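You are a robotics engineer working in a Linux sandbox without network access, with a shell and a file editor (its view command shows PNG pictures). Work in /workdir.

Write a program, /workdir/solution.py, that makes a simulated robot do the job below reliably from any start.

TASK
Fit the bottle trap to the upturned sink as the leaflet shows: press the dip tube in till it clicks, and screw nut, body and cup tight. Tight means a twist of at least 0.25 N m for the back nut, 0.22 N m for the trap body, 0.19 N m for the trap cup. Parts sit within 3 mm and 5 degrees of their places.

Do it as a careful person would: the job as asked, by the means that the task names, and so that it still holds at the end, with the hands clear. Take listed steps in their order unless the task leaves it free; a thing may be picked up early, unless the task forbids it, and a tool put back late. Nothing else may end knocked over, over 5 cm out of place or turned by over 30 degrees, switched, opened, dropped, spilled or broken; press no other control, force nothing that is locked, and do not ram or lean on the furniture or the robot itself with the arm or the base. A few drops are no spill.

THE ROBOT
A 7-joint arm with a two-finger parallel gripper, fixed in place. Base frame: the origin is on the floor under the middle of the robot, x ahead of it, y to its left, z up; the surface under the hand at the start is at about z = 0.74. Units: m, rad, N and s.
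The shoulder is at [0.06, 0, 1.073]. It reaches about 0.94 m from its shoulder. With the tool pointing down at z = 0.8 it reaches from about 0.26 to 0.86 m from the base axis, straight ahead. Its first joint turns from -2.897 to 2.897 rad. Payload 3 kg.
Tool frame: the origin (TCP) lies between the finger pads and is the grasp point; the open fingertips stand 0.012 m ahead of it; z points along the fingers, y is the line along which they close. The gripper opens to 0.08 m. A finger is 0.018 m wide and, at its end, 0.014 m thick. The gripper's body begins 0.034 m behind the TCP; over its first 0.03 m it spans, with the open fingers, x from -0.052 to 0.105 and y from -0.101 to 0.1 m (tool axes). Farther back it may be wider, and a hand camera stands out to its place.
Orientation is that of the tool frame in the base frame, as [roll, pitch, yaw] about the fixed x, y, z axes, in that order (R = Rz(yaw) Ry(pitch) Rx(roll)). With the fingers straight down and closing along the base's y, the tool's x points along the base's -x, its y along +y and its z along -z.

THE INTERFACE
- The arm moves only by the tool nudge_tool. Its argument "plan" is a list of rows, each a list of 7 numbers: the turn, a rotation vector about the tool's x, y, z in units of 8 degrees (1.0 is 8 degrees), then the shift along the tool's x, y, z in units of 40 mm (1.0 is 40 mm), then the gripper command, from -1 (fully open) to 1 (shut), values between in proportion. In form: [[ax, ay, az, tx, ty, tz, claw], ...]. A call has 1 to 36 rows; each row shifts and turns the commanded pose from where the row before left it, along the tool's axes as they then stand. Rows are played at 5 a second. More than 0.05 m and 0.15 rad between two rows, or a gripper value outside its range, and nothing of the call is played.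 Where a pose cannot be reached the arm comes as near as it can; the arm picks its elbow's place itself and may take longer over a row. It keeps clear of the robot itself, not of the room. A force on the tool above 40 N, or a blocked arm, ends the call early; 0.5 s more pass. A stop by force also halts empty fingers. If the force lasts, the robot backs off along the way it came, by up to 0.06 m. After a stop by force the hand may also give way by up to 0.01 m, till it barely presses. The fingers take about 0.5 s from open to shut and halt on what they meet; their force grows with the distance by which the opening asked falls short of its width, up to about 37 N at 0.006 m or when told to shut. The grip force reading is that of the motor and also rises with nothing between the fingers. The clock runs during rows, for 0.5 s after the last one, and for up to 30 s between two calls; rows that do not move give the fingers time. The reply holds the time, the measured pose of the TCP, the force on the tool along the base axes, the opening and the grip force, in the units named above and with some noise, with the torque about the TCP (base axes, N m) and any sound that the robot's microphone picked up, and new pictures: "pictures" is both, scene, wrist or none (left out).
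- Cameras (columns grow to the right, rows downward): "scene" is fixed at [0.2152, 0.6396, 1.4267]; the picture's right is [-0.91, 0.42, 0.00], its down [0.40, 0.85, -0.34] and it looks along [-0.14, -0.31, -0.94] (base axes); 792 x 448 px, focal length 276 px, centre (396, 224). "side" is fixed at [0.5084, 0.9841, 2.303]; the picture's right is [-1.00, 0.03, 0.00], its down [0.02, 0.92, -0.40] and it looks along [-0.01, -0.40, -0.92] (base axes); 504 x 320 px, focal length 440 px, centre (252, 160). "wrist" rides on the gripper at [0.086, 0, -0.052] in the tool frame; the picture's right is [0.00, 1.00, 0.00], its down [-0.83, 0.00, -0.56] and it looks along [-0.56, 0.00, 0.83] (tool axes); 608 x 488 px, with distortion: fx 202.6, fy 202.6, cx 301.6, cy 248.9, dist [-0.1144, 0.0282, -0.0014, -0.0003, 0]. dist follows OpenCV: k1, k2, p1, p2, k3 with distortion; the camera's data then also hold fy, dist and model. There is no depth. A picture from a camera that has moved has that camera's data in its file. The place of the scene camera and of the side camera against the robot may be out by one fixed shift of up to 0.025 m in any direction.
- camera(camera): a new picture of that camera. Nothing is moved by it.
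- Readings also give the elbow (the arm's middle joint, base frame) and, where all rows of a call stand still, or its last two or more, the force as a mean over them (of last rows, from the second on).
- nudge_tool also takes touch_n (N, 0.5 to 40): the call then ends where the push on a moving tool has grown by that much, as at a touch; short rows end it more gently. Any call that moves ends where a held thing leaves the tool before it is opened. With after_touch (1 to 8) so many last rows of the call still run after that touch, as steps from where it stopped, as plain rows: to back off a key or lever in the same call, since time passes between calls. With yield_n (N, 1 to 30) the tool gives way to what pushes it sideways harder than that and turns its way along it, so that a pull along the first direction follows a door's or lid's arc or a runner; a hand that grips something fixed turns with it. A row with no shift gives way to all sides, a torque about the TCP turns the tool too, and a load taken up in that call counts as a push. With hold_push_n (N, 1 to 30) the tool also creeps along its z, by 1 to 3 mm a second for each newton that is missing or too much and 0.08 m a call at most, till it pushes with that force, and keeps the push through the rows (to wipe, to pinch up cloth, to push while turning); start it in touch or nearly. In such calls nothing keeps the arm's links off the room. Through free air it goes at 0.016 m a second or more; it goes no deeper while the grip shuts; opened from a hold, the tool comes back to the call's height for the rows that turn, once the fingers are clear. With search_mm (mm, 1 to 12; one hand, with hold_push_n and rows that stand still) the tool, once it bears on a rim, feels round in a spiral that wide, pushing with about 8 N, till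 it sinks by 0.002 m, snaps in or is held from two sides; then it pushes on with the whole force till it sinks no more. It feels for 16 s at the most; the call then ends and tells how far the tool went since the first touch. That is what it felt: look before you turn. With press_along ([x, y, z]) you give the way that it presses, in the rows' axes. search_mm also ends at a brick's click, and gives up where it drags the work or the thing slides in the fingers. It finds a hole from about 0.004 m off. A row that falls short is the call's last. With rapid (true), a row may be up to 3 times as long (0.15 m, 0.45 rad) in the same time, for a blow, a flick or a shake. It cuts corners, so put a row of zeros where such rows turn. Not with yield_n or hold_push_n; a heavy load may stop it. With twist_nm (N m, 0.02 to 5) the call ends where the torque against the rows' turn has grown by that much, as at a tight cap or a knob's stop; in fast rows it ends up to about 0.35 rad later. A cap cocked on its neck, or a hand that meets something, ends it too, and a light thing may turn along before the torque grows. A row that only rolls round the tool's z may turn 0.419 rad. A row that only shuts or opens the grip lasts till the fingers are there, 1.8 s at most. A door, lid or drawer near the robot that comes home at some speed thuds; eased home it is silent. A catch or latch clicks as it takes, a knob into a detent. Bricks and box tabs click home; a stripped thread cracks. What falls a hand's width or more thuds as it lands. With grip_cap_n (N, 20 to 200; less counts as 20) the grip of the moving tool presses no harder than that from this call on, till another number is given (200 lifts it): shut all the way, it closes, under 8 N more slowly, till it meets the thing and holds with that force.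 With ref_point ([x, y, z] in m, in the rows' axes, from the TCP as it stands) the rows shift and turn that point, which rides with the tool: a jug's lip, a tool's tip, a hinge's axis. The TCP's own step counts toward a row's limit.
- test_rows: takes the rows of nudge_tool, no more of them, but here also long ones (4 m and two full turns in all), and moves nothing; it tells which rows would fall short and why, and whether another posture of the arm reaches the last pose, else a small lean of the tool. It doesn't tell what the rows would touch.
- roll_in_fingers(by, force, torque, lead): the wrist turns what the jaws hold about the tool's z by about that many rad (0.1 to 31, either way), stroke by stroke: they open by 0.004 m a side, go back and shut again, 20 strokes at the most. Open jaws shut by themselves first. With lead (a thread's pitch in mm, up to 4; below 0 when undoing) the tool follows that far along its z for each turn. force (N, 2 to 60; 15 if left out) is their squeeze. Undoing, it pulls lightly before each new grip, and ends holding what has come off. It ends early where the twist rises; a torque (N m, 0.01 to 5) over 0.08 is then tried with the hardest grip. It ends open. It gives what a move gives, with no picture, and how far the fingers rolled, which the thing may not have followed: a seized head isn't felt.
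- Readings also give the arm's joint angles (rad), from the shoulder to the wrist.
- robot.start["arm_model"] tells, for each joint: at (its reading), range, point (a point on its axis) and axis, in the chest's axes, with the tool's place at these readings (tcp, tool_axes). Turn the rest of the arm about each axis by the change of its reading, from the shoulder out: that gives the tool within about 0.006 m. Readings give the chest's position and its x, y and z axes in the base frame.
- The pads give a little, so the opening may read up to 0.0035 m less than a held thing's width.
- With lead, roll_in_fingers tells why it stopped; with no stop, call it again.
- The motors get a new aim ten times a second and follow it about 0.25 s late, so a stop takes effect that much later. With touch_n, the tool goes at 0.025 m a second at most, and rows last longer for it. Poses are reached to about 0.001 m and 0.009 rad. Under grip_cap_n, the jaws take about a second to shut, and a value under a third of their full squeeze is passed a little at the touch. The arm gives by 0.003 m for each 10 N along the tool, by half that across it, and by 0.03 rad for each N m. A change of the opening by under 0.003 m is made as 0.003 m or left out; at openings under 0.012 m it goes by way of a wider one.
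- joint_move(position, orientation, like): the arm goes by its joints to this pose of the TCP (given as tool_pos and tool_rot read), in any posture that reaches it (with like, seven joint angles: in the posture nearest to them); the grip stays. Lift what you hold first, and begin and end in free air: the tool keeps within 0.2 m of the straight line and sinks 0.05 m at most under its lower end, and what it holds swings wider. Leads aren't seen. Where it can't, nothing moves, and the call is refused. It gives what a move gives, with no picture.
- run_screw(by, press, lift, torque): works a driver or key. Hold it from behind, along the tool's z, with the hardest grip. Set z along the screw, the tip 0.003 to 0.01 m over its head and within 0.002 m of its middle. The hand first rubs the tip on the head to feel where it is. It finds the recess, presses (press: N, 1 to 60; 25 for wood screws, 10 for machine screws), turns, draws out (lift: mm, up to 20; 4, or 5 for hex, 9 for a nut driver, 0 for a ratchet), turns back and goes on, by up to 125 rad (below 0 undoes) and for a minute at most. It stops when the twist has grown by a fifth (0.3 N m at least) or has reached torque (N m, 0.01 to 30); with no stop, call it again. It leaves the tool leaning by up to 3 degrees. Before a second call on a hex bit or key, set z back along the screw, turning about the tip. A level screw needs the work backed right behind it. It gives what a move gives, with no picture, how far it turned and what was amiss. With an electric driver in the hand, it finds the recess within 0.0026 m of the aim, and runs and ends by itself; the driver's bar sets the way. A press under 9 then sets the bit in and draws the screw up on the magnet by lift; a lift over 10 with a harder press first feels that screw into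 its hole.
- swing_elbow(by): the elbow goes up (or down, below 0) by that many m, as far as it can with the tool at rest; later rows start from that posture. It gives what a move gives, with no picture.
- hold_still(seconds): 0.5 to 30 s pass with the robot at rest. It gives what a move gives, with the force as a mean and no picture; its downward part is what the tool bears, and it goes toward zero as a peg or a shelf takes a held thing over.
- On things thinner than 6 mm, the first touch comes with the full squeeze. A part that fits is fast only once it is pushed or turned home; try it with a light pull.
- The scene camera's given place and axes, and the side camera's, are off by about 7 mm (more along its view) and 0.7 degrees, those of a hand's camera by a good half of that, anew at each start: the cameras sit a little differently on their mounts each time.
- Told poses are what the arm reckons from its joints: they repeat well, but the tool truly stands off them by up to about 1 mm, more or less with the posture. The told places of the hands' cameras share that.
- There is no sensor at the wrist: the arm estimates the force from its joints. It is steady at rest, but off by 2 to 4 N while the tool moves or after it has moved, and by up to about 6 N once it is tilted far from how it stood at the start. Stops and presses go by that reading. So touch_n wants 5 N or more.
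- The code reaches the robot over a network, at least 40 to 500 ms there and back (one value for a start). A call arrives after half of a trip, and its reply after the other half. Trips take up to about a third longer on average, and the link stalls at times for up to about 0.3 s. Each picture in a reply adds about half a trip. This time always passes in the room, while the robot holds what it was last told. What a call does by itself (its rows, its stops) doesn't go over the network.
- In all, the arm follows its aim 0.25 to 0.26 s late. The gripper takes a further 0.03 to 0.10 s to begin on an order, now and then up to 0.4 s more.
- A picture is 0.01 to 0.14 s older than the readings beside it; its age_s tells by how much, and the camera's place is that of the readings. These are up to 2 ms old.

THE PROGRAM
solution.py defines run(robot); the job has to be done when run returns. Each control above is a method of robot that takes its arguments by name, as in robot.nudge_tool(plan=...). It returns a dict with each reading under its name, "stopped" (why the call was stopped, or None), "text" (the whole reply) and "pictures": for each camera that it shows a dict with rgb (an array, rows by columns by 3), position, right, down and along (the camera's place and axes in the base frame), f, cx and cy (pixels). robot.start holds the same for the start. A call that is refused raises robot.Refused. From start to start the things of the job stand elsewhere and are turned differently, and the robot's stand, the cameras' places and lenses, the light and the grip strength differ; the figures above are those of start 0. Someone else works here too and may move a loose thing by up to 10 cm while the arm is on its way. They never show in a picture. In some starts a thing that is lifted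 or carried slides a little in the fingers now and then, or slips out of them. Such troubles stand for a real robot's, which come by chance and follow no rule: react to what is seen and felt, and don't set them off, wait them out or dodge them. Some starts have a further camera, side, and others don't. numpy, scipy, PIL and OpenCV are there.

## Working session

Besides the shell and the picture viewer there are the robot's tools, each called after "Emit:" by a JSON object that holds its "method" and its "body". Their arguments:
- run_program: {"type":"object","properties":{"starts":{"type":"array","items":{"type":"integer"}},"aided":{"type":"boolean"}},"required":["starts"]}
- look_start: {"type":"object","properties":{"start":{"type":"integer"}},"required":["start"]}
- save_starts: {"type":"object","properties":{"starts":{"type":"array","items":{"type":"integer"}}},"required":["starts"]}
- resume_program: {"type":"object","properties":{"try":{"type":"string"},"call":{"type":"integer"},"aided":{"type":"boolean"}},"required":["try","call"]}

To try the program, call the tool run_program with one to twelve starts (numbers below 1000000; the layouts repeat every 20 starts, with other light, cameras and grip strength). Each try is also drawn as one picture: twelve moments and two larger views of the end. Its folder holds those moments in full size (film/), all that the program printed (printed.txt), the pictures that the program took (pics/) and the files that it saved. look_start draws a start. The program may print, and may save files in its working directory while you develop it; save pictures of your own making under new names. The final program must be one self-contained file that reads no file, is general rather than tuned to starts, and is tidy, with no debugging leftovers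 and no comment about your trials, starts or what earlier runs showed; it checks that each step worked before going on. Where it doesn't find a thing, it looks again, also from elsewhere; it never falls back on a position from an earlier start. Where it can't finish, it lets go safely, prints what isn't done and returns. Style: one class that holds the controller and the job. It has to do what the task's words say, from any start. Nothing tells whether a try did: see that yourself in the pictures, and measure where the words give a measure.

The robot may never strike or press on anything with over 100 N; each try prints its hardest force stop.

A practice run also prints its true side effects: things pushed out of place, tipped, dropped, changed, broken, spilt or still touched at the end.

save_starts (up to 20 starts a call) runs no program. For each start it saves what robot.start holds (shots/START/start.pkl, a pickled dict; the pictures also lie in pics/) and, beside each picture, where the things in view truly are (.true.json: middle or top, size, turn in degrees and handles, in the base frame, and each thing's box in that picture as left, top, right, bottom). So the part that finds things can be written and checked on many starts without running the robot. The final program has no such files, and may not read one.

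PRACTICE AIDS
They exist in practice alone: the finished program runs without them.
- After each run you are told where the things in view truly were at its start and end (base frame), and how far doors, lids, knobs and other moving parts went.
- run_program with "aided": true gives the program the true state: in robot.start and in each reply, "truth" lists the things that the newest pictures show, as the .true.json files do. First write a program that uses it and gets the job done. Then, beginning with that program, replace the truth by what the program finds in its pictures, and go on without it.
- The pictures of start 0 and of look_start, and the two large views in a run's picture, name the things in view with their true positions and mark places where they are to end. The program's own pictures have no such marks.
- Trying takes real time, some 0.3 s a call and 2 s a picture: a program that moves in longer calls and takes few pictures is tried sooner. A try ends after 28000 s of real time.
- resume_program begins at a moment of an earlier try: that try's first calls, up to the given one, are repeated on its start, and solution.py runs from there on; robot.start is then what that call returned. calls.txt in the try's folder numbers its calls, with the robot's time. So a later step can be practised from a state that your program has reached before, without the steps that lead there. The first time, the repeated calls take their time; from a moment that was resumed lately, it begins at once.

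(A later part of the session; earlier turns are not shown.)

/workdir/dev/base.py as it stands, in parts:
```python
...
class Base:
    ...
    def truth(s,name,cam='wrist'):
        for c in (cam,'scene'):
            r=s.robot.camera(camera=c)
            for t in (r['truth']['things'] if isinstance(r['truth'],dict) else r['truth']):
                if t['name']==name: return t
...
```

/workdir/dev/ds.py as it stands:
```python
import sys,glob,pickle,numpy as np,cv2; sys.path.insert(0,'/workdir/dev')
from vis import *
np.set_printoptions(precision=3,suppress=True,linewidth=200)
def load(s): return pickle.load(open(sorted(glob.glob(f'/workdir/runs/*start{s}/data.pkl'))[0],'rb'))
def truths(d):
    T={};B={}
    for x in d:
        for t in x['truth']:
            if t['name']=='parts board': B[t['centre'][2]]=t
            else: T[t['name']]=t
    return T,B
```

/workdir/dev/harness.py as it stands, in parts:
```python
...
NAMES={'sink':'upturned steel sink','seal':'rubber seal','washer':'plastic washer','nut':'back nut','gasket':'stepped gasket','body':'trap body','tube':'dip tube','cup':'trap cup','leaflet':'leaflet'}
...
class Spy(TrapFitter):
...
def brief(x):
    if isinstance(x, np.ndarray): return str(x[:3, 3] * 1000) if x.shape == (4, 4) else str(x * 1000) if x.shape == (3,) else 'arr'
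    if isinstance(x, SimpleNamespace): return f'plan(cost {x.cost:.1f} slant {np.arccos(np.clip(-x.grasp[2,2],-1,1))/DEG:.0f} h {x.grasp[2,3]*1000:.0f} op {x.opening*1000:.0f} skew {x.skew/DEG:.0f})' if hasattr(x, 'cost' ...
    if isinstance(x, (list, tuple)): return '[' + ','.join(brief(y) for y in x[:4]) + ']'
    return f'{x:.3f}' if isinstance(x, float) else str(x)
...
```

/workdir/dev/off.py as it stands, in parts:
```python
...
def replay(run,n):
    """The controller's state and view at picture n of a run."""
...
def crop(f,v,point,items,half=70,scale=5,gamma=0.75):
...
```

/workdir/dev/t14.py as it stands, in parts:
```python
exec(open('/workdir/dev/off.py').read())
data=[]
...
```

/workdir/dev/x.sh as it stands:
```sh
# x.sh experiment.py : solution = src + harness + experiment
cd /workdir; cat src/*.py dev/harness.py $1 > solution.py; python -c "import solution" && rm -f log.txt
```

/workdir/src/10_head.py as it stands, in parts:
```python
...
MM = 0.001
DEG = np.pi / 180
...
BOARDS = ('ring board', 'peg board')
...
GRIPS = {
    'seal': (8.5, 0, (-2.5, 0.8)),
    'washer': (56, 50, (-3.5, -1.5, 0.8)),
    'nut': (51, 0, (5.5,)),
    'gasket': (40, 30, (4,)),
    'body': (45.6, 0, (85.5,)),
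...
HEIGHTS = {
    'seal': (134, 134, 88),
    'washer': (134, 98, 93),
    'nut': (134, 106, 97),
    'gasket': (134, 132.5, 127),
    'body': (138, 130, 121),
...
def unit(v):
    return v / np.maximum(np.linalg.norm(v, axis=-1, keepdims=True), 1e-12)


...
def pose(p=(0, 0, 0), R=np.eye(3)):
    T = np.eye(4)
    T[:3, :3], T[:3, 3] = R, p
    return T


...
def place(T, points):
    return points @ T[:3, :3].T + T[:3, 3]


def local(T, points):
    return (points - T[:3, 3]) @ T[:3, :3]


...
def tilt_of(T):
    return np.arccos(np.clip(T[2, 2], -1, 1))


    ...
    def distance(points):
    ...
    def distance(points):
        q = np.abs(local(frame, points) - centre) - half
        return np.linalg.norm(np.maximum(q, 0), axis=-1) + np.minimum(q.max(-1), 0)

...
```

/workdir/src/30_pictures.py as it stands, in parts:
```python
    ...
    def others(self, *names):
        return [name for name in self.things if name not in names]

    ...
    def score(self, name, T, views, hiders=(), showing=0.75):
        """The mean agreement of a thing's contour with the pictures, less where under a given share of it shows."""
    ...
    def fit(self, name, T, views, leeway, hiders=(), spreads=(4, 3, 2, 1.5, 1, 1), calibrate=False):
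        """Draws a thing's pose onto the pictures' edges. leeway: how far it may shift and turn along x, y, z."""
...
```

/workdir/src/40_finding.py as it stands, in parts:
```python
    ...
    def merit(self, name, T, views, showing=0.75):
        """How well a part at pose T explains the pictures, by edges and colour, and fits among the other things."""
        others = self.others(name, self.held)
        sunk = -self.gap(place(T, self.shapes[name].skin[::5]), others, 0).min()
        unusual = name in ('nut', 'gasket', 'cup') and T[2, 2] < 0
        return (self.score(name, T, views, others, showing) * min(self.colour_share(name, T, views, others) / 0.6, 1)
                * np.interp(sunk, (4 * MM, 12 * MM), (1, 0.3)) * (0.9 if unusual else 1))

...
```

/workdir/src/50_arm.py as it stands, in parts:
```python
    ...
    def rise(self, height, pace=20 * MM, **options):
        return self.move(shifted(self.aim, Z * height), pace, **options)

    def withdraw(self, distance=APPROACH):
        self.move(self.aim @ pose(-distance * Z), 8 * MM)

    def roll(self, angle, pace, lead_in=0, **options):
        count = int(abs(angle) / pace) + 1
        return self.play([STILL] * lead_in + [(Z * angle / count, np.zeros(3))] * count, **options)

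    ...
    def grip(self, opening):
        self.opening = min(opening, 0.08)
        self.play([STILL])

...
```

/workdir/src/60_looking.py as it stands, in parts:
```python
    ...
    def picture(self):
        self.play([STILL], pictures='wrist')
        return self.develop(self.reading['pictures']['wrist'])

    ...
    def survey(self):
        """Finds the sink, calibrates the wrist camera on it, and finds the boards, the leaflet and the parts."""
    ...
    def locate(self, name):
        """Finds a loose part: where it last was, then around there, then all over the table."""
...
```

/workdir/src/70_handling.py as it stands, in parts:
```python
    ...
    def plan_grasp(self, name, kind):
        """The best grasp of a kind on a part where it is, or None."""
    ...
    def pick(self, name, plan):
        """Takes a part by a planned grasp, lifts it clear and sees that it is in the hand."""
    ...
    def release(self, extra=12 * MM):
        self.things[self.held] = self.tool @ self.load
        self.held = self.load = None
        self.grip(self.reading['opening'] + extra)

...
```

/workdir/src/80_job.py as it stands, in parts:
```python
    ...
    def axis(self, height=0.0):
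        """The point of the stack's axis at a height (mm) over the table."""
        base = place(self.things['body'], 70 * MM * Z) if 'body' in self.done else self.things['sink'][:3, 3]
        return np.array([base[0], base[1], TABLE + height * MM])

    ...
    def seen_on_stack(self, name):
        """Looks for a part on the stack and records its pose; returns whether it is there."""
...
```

View /workdir/dev/a.png

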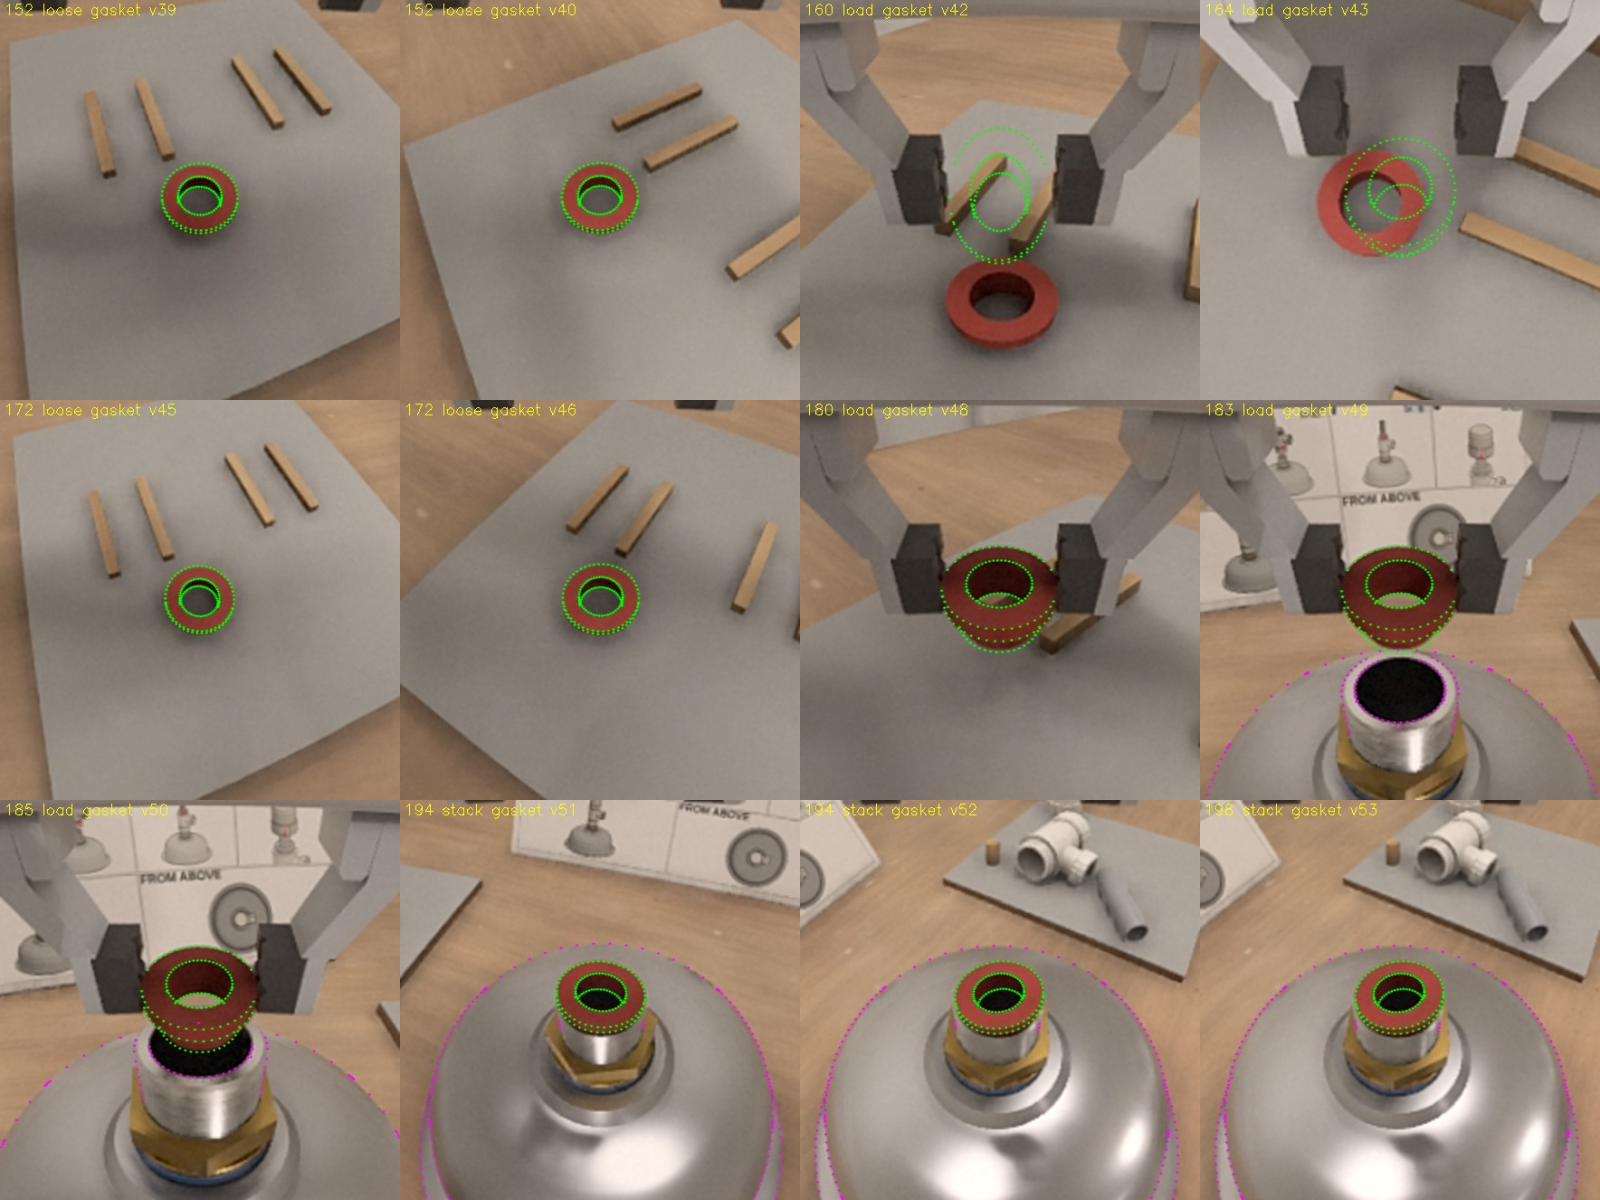

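```bash
cd /workdir; cat > dev/e1.py <<'EOF'

def run(robot):
    f = Spy(robot); f.survey()
    f.check_load = lambda view: None
    def rel():
        t = f.truth[NAMES['gasket']]
        return local(f.tool, np.array(t['centre'])) * 1000, t.get('tilt')
    for low, op in ((4, 30), (2, 30), (1, 30), (2, 33), (2, 36), (4, 34), (4, 36), (2, 27), (2, 0)):
        GRIPS['gasket'] = (40, op, (low,))
        try:
            f.locate('gasket'); plan = f.plan_grasp('gasket', 'fitting')
            f.pick('gasket', plan); g = f.reading['grip_force']; a = rel()
            f.roll(0.8, 0.4); f.rise(0.06, 0.04); f.roll(-0.8, 0.4); f.rise(-0.06, 0.04); f.picture(); b = rel()
            print(low, op, brief(plan), 'grip %.1f op %.1f' % (g, f.reading['opening'] * 1000), a, b, 'pic', f.npic, 'load', f.load[:3, 3] * 1000)
            f.rise(-0.039, 3 * MM, touch_n=7); f.release(20 * MM); f.withdraw()
        except RuntimeError as e:
            print(low, op, e); f.held = f.load = None; f.grip(0.06); f.rise(0.03)
EOF
sh dev/x.sh dev/e1.py
```

```text
(no output)
```

Emit:
{"method": "run_program", "body": {"starts": [13], "aided": true}}

```text
start 13: the program ran to its end; ended at 344 s after 202 calls; force stops 0; side effects: none; picture: runs/035_start13/film.png
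truly, at the start (base frame, m): upturned steel sink middle [0.441, 0.226, 0.807], turned -72.0 degrees; rubber seal middle [0.265, 0.466, 0.762], turned -38.0 degrees; plastic washer middle [0.179, 0.534, 0.762], turned -38.0 degrees; stepped gasket middle [0.155, 0.464, 0.757], turned 29.0 degrees; back nut middle [0.346, 0.503, 0.759], turned 29.0 degrees; trap body middle [0.7, 0.087, 0.777], turned -141.0 degrees; dip tube middle [0.61, 0.051, 0.765], turned -96.0 degrees; trap cup middle [0.855, 0.025, 0.778], turned -68.0 degrees; parts board middle [0.213, 0.488, 0.75], turned -38.0 degrees
truly, at the end (base frame, m): upturned steel sink middle [0.441, 0.226, 0.807], turned -72.0 degrees; rubber seal middle [0.265, 0.466, 0.762], turned -38.0 degrees; plastic washer middle [0.179, 0.534, 0.762], turned -38.0 degrees; stepped gasket middle [0.16, 0.466, 0.757], turned 7.0 degrees; back nut middle [0.346, 0.503, 0.759], turned 29.0 degrees; trap body middle [0.7, 0.087, 0.777], turned -141.0 degrees; dip tube middle [0.61, 0.051, 0.765], turned -96.0 degrees; trap cup middle [0.855, 0.025, 0.778], turned -68.0 degrees; parts board middle [0.213, 0.488, 0.75], turned -38.0 degrees
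4 30 stopped in row 1: the held thing left the tool; the commanded pose is now the measured one
2 30 plan(cost 2.0 slant 10 h 15 op 56 skew 0) grip 1.1 op 30.4 (array([-2.4,  0.5, 11. ]), 0) (array([-2.2, -0.1, 11.9]), 0) pic 22 load [-3.  -0.  16.1]
1 30 plan(cost 3.1 slant 10 h 14 op 56 skew 0) grip 2.4 op 29.4 (array([-3. , -0. , 16.5]), 0) (array([-8.9, -1.3, 49.1]), 0) pic 27 load [-2.5 -0.  14.9]
2 33 plan(cost 1.9 slant 10 h 15 op 56 skew 0) grip 1.3 op 33.0 (array([-3. , -0.2, 14.8]), 0) (array([-3. ,  0.5, 14.6]), 0) pic 32 load [-3.2  0.  15.6]
2 36 plan(cost 2.0 slant 10 h 15 op 56 skew 0) grip 0.0 op 35.8 (array([-6.6,  0.8, 50.3]), 0) (array([-6.5, -0. , 50.9]), 0) pic 37 load [-2.4  0.  15.5]
4 34 plan(cost 0.6 slant 0 h 16 op 56 skew 0) grip 1.1 op 34.2 (array([ 0.5, -0.4, 14.8]), 0) (array([-0.4, -0.1, 14.8]), 0) pic 42 load [-0.3  0.  16.6]
4 36 plan(cost 0.6 slant 0 h 16 op 56 skew 0) grip 0.1 op 35.5 (array([ 1.3, -0.7, 51.7]), 0) (array([ 1.5, -0.6, 51.6]), 0) pic 47 load [-0.6  0.  16.1]
2 27 plan(cost 1.9 slant 10 h 15 op 56 skew 0) grip 2.8 op 27.5 (array([-2.4,  0.3, 10.4]), 0) (array([-1.9, -0.3, 10.2]), 0) pic 52 load [-2.9 -0.  15.5]
2 0 plan(cost 2.0 slant 10 h 15 op 56 skew 0) grip 26.4 op 18.6 (array([-2.1, -0.2,  9.8]), 0) (array([-1.4,  0.2,  9.3]), 0) pic 57 load [-2.9  0.  15.4]
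```

```bash
cd /workdir; cat > dev/t15.py <<'EOF'
exec(open('/workdir/dev/off.py').read())
ims=[]
for n in (22,32,42,52,57,56):
    f,v=replay(35,n)
    t=v.truth[NAMES['gasket']]
    ims.append(crop(f,v,np.array(t['centre']),[],half=55,scale=4))
    print(n,v.opening,t)
cv2.imwrite('/workdir/dev/a.png',np.vstack([np.hstack(ims[:3]),np.hstack(ims[3:])]))
EOF
python dev/t15.py; grep -n -B8 -A3 'held thing left' runs/035_start13/log.txt | head -40 | cut -c1-250
```

```text
22 0.0304 {'name': 'stepped gasket', 'centre': [0.155, 0.463, 0.796], 'size': [0.04, 0.04, 0.011], 'yaw': 27.0, 'tilt': 0, 'foot_top_z': [0.791, 0.802]}
32 0.033 {'name': 'stepped gasket', 'centre': [0.157, 0.465, 0.793], 'size': [0.04, 0.04, 0.011], 'yaw': 10.0, 'tilt': 0, 'foot_top_z': [0.788, 0.799]}
42 0.0342 {'name': 'stepped gasket', 'centre': [0.158, 0.464, 0.794], 'size': [0.04, 0.04, 0.011], 'yaw': 7.0, 'tilt': 0, 'foot_top_z': [0.788, 0.799]}
52 0.0275 {'name': 'stepped gasket', 'centre': [0.158, 0.464, 0.798], 'size': [0.04, 0.04, 0.011], 'yaw': 4.0, 'tilt': 0, 'foot_top_z': [0.792, 0.803]}
57 0.0186 {'name': 'stepped gasket', 'centre': [0.157, 0.465, 0.799], 'size': [0.04, 0.04, 0.011], 'yaw': 5.0, 'tilt': 0, 'foot_top_z': [0.793, 0.804]}
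56 0.0186 {'name': 'stepped gasket', 'centre': [0.158, 0.465, 0.798], 'size': [0.04, 0.04, 0.011], 'yaw': 5.0, 'tilt': 0, 'foot_top_z': [0.793, 0.804]}
57-[32 64s]  > pick gasket plan(cost 0.6 slant 0 h 16 op 56 skew 0)
58-[33 67s]    . nudge 1  p [156.7 457.  890.5] e [-0.1  0.1 -0.2] F [-0.2  0.7 -0.1] tz -0.06 op 56.0 j7 -0.67  
59-[34 69s]    . joint 0  p [155.3 462.6 804.3] e [ 0.1 -0.1 -0.2] F [0.1 1.4 1.3] tz -0.06 op 56.0 j7 0.13  
60-[35 69s]    . nudge 1 {'pictures': 'wrist'} p [155.3 462.5 804.2] e [ 0.1 -0.2 -0.3] F [-0.2  1.4  1. ] tz -0.03 op 56.0 j7 0.13  
61-[36 72s]    . nudge 11 {'touch_n': 8} p [155.1 463.2 772.5] e [-0.   0.1  0. ] F [-1.1  0.4  1.5] tz -0.06 op 56.0 j7 0.14  
62-[37 74s]    . nudge 4 {'touch_n': 8} p [155.3 463.  768.9] e [ 0.1 -0.2  0.4] F [-1.   1.   1.3] tz 0.06 op 56.0 j7 0.14  
63-[38 74s]    . nudge 1  p [155.3 463.  769.1] e [ 0.1 -0.2  0.6] F [-0.8  0.9  2. ] tz 0.05 op 31.4 j7 0.14  
64-[39 76s]    . nudge 6  p [155.4 462.6 808.8] e [ 0.2 -0.6  0.3] F [-0.4  0.5  0.9] tz -0.13 op 30.7 j7 0.13  
65:[40 77s]    . nudge 1 {'pictures': 'wrist'} p [155.3 462.8 808.7] e [0. 0. 0.] F [-0.5  0.5  1. ] tz -0.13 op 30.1 j7 0.13 stopped in row 1: the held thing left the tool; the commanded pose is now the measured one 
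66:[40 77s]  < pick = RAISED RuntimeError('stopped in row 1: the held thing left the tool; the commanded pose is now the measured one')  (11s)
67-[41 78s]  . nudge 1  p [155.3 462.8 808.7] e [0. 0. 0.] F [-0.5  0.5  1.1] tz -0.14 op 60.2 j7 0.13  
68-[42 79s]  . nudge 2  p [154.9 462.7 838.9] e [-0.4 -0.1  0.2] F [0.  0.6 0.7] tz -0.16 op 60.2 j7 0.13  
69-[42 79s]  > locate gasket
```

View /workdir/dev/a.png

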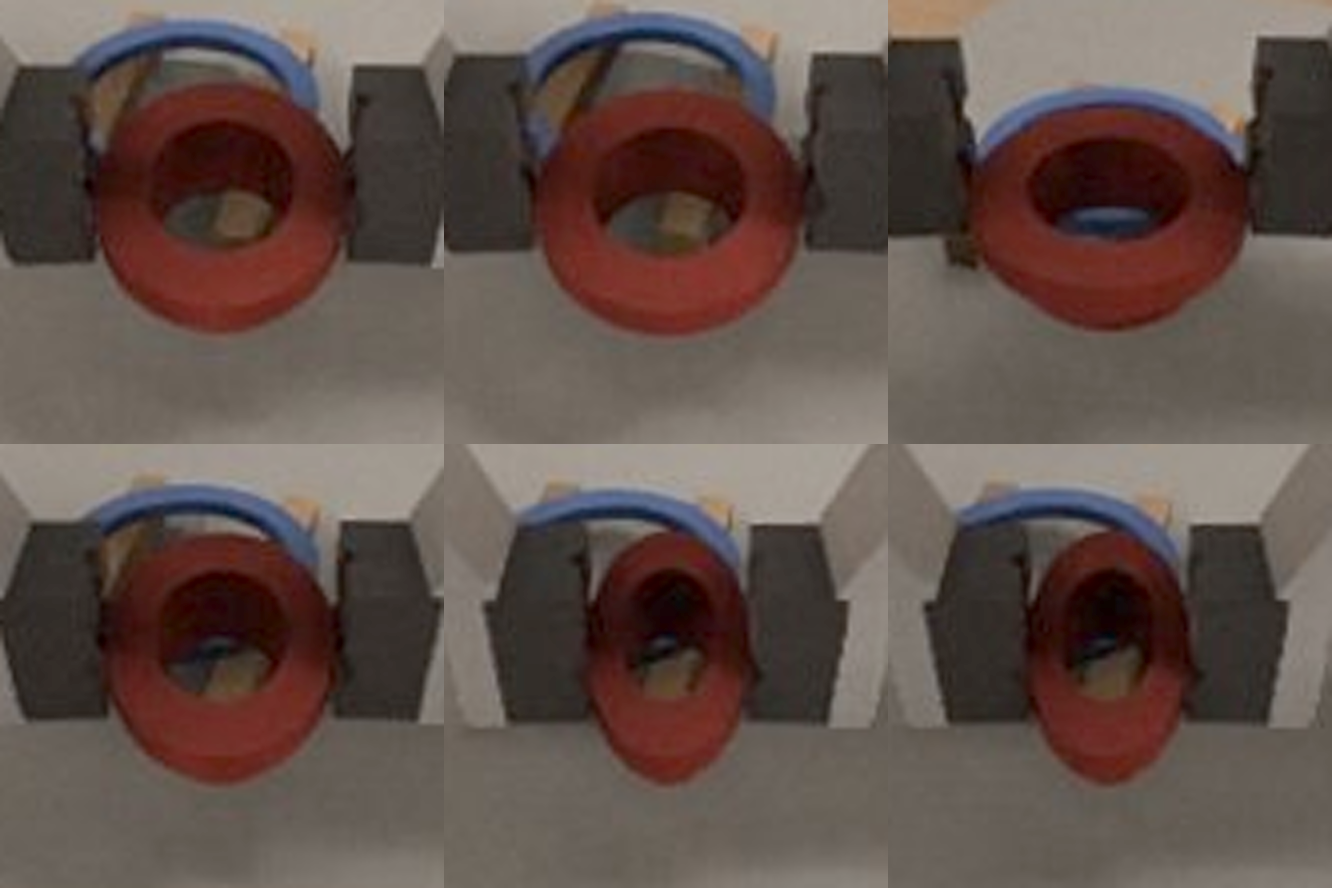

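```bash
cd /workdir; cat > dev/t15.py <<'EOF'
exec(open('/workdir/dev/off.py').read())
def sq(shape, scale):
    scale=np.array(scale)
    edges = np.concatenate([shape.edges[:, :1] * scale, unit(shape.edges[:, 1:2] * scale), unit(shape.edges[:, 2:] / scale)], 1)
    return SimpleNamespace(edges=edges, skin=shape.skin * scale, distance=lambda p: shape.distance(p / scale), centre=shape.centre, radius=shape.radius * scale[0])
ims=[]
for run,n in ((35,22),(35,42),(35,52),(35,51),(35,57),('034_start13',49)):
    f,v=replay(run,n)
    t=v.truth[NAMES['gasket']]; c=local(v.tool,np.array(t['centre']))
    hv=SimpleNamespace(**{**vars(v),'tool':np.eye(4)})
    res=[]
    for sx in (0.96,1.0,1.04):
        for dy in (0,1,2):
            f.shapes['h']=sq(f.shapes['gasket'],(sx,(v.opening*1000+dy)/40,1))
            T0=pose(c-f.load[:3,:3]@f.shapes['h'].centre,f.load[:3,:3])
            T=f.fit('h',T0,[hv],(5*MM,1*MM,5*MM,0.02,0.1,0.02))
            s=f.score('h',T,[hv],showing=0.4); res.append((s,sx,dy,T,f.shapes['h']))
            print(n,'%.1f'%(v.opening*1000),sx,dy,'%.3f'%s,(place(T,f.shapes['h'].centre)-c)*1000,T[:3,2]*100)
    s,sx,dy,T,f.shapes['h']=max(res,key=lambda r:r[0])
    f.things={}
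    ims.append(crop(f,hv,c,[('h',T,(0,255,0))],half=55,scale=4))
cv2.imwrite('/workdir/dev/a.png',np.vstack([np.hstack(ims[:3]),np.hstack(ims[3:])]))
EOF
python dev/t15.py
```

```text
22 30.4 0.96 0 0.803 [ 0.15  0.01 -0.61] [ 18.26   0.4  -98.32]
22 30.4 0.96 1 0.797 [-1.63  0.02  0.49] [ 18.71   0.35 -98.23]
22 30.4 0.96 2 0.775 [-2.92  0.    1.28] [ 19.17   0.1  -98.15]
22 30.4 1.0 0 0.818 [-0.22  0.02 -0.4 ] [ 15.41   0.3  -98.8 ]
22 30.4 1.0 1 0.809 [-2.09  0.06  0.8 ] [ 16.35   0.38 -98.65]
22 30.4 1.0 2 0.804 [-3.9   0.06  1.91] [ 17.16   0.24 -98.52]
22 30.4 1.04 0 0.813 [-0.57 -0.01 -0.19] [ 12.46   0.25 -99.22]
22 30.4 1.04 1 0.808 [-2.64  0.07  1.13] [ 13.97   0.29 -99.02]
22 30.4 1.04 2 0.799 [-4.24  0.11  2.14] [ 14.58   0.26 -98.93]
42 34.2 0.96 0 0.780 [-1.51  0.04  1.21] [  1.59  -0.13 -99.99]
42 34.2 0.96 1 0.781 [-2.85  0.05  2.06] [  2.15  -0.07 -99.98]
42 34.2 0.96 2 0.772 [-3.91  0.1   2.77] [  2.77  -0.14 -99.96]
42 34.2 1.0 0 0.778 [-0.52  0.02  0.63] [ -1.16  -0.09 -99.99]
42 34.2 1.0 1 0.785 [-3.06  0.05  2.26] [  -0.17   -0.16 -100.  ]
42 34.2 1.0 2 0.790 [-4.47  0.1   3.14] [   0.46   -0.18 -100.  ]
42 34.2 1.04 0 0.782 [-0.71  0.02  0.79] [ -2.94  -0.18 -99.96]
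42 34.2 1.04 1 0.792 [-2.53  0.02  1.96] [ -2.49   0.11 -99.97]
42 34.2 1.04 2 0.800 [-4.26  0.09  3.04] [ -2.    -0.18 -99.98]
52 27.5 0.96 0 0.756 [-1.11  0.27  0.76] [ 18.9   -0.25 -98.2 ]
52 27.5 0.96 1 0.749 [-3.11  0.34  1.92] [ 19.08  -0.04 -98.16]
52 27.5 0.96 2 0.715 [-3.65  0.32  2.19] [ 18.54   0.31 -98.27]
52 27.5 1.0 0 0.760 [-1.67  0.25  1.14] [ 16.86  -0.07 -98.57]
52 27.5 1.0 1 0.756 [-2.97  0.36  1.87] [ 15.93  -0.1  -98.72]
52 27.5 1.0 2 0.749 [-4.93  0.39  3.02] [ 16.79   0.04 -98.58]
52 27.5 1.04 0 0.754 [-2.08  0.28  1.38] [ 13.87  -0.16 -99.03]
52 27.5 1.04 1 0.754 [-3.88  0.33  2.49] [ 14.67  -0.12 -98.92]
52 27.5 1.04 2 0.754 [-5.36  0.43  3.34] [ 14.5   -0.05 -98.94]
51 27.5 0.96 0 0.785 [-0.02 -0.31  0.21] [ 17.65  -0.39 -98.43]
51 27.5 0.96 1 0.768 [-2.   -0.29  1.37] [ 17.63  -0.06 -98.43]
51 27.5 0.96 2 0.742 [-2.72 -0.25  1.77] [ 17.31   0.19 -98.49]
51 27.5 1.0 0 0.778 [-0.23 -0.3   0.4 ] [ 15.05  -0.47 -98.86]
51 27.5 1.0 1 0.780 [-2.33 -0.28  1.65] [ 15.66  -0.23 -98.77]
51 27.5 1.0 2 0.759 [-3.91 -0.23  2.51] [ 15.35   0.16 -98.81]
51 27.5 1.04 0 0.770 [-0.55 -0.3   0.6 ] [ 11.84  -0.53 -99.29]
51 27.5 1.04 1 0.783 [-2.77 -0.26  1.94] [ 13.33  -0.28 -99.11]
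51 27.5 1.04 2 0.773 [-4.36 -0.24  2.86] [ 13.5    0.03 -99.08]
57 18.6 0.96 0 0.719 [-0.42 -0.27  0.35] [ 21.15  -0.4  -97.74]
57 18.6 0.96 1 0.722 [-2.93 -0.14  1.76] [ 20.48  -0.52 -97.88]
57 18.6 0.96 2 0.664 [-3.75 -0.17  2.23] [ 18.94  -0.72 -98.19]
57 18.6 1.0 0 0.711 [-0.64 -0.27  0.49] [ 17.83  -0.29 -98.4 ]
57 18.6 1.0 1 0.711 [-2.84 -0.17  1.83] [ 18.14  -0.53 -98.34]
57 18.6 1.0 2 0.686 [-4.95 -0.12  2.93] [ 16.81  -0.64 -98.57]
57 18.6 1.04 0 0.672 [ 0.   -0.3   0.15] [ 12.58  -0.14 -99.21]
57 18.6 1.04 1 0.687 [-2.53 -0.21  1.7 ] [ 14.28  -0.32 -98.97]
57 18.6 1.04 2 0.699 [-5.09 -0.13  3.15] [ 15.25  -0.65 -98.83]
49 30.1 0.96 0 0.730 [-0.96 -0.63  0.17] [  1.49  -0.86 -99.99]
49 30.1 0.96 1 0.739 [-2.74 -0.59  1.35] [  1.79  -0.89 -99.98]
49 30.1 0.96 2 0.734 [-4.11 -0.51  2.25] [  2.06  -0.89 -99.97]
49 30.1 1.0 0 0.722 [-0.55 -0.68 -0.08] [ -0.74  -0.9  -99.99]
49 30.1 1.0 1 0.732 [-2.62 -0.61  1.28] [  -0.41   -0.78 -100.  ]
49 30.1 1.0 2 0.736 [-4.16 -0.52  2.29] [  -0.13   -0.86 -100.  ]
49 30.1 1.04 0 0.694 [-0.64 -0.69 -0.01] [ -2.82  -0.98 -99.96]
49 30.1 1.04 1 0.708 [-2.62 -0.61  1.3 ] [ -2.34  -0.84 -99.97]
49 30.1 1.04 2 0.716 [-4.19 -0.54  2.33] [ -2.04  -0.83 -99.98]
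```

View /workdir/dev/a.png

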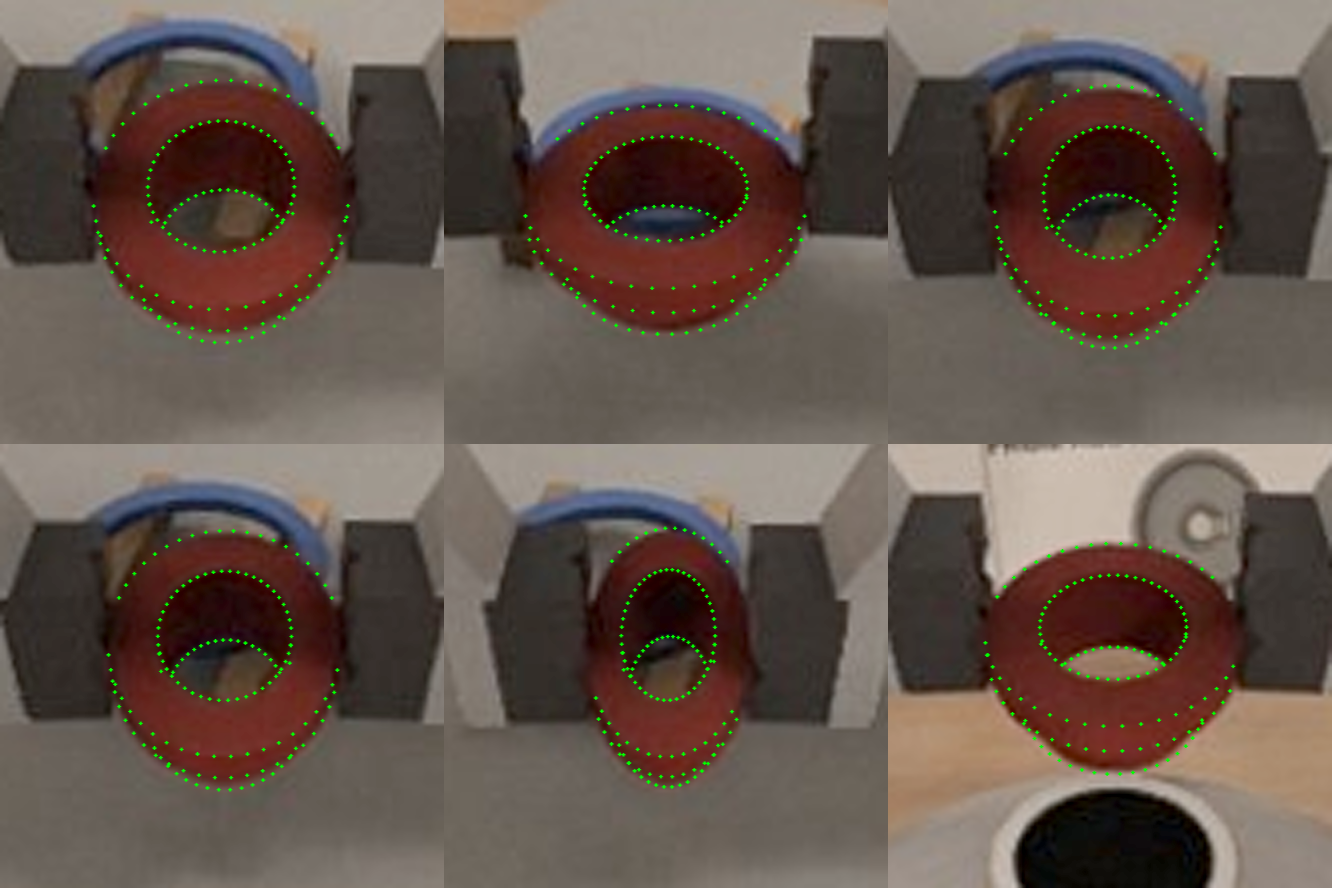

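```bash
cd /workdir; cat > dev/t16.py <<'EOF'
exec(open('/workdir/dev/off.py').read())
for run,ns,name in (('034_start2',(21,22),'seal'),('034_start2',(29,30),'washer'),('034_start2',(32,33),'washer'),('034_start13',(21,22),'seal'),('034_start13',(29,30),'washer'),('034_start13',(51,52),'gasket')):
    f,_=replay(run,ns[-1]); views=[replay(run,n)[1] for n in ns]
    f.look_at=lambda *a,**k: views
    f.seen_on_stack(name); T=f.things[name]
    hiders=f.others(name,'leaflet',*BOARDS)
    print(run,name,'free %.3f'%f.merit(name,T,views,0.15),(T[:3,3]-f.axis())*1000,'tilt %.1f'%(tilt_of(T)/DEG))
    for dz in (-3,0,3,6):
        L=f.fit(name,pose(f.axis(HEIGHTS[name][2]+dz)),views,(MM,MM,0.3*MM,0.002,0.002,0.05),hiders,(1.5,1,1))
        print('   level',dz,'%.3f'%f.merit(name,L,views,0.15),(L[:3,3]-f.axis())*1000,'tilt %.1f'%(tilt_of(L)/DEG))
EOF
python dev/t16.py
```

```text
034_start2 seal free 0.926 [ 0.09  0.47 88.2 ] tilt 0.6
   level -3 0.765 [ 1.26  0.54 85.12] tilt 0.0
   level 0 0.922 [ 0.11  0.48 88.  ] tilt 0.0
   level 3 0.886 [-0.64 -0.39 90.92] tilt 0.0
   level 6 0.712 [-0.38 -0.48 93.97] tilt 0.0
034_start2 washer free 0.879 [ 0.82 -0.07 94.34] tilt 7.7
   level -3 0.872 [ 0.86 -0.22 90.05] tilt 0.0
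   level 0 0.870 [ 1.08 -0.24 93.05] tilt 0.0
   level 3 0.813 [ 0.18 -0.41 95.97] tilt 0.0
   level 6 0.716 [-0.61 -0.59 98.93] tilt 0.0
034_start2 washer free 0.867 [ 0.77 -0.01 94.57] tilt 8.4
   level -3 0.868 [ 0.58 -0.32 90.01] tilt 0.0
   level 0 0.873 [ 0.89 -0.24 92.99] tilt 0.0
   level 3 0.816 [ 0.17 -0.52 95.96] tilt 0.0
   level 6 0.729 [-0.59 -0.33 98.93] tilt 0.0
034_start13 seal free 0.937 [ 0.93 -0.05 88.11] tilt 0.8
   level -3 0.768 [ 1.79 -0.12 85.14] tilt 0.0
   level 0 0.936 [ 0.9   0.1  88.03] tilt 0.0
   level 3 0.889 [-0.14 -0.2  90.92] tilt 0.0
   level 6 0.663 [-0.41 -0.49 93.94] tilt 0.0
034_start13 washer free 0.876 [-0.95  0.34 92.05] tilt 3.0
   level -3 0.859 [-0.66  0.41 90.05] tilt 0.0
   level 0 0.833 [-0.69  0.52 92.96] tilt 0.0
   level 3 0.794 [-0.92 -0.25 95.93] tilt 0.0
   level 6 0.655 [-0.92 -0.03 98.97] tilt 0.0
034_start13 gasket free 0.882 [ -1.8   -1.45 129.81] tilt 8.6
   level -3 0.684 [  0.63   1.06 124.09] tilt 0.0
   level 0 0.827 [ -0.34  -0.29 127.12] tilt 0.0
   level 3 0.863 [ -0.83  -0.73 129.73] tilt 0.0
   level 6 0.796 [ -0.77  -0.79 132.76] tilt 0.0
```

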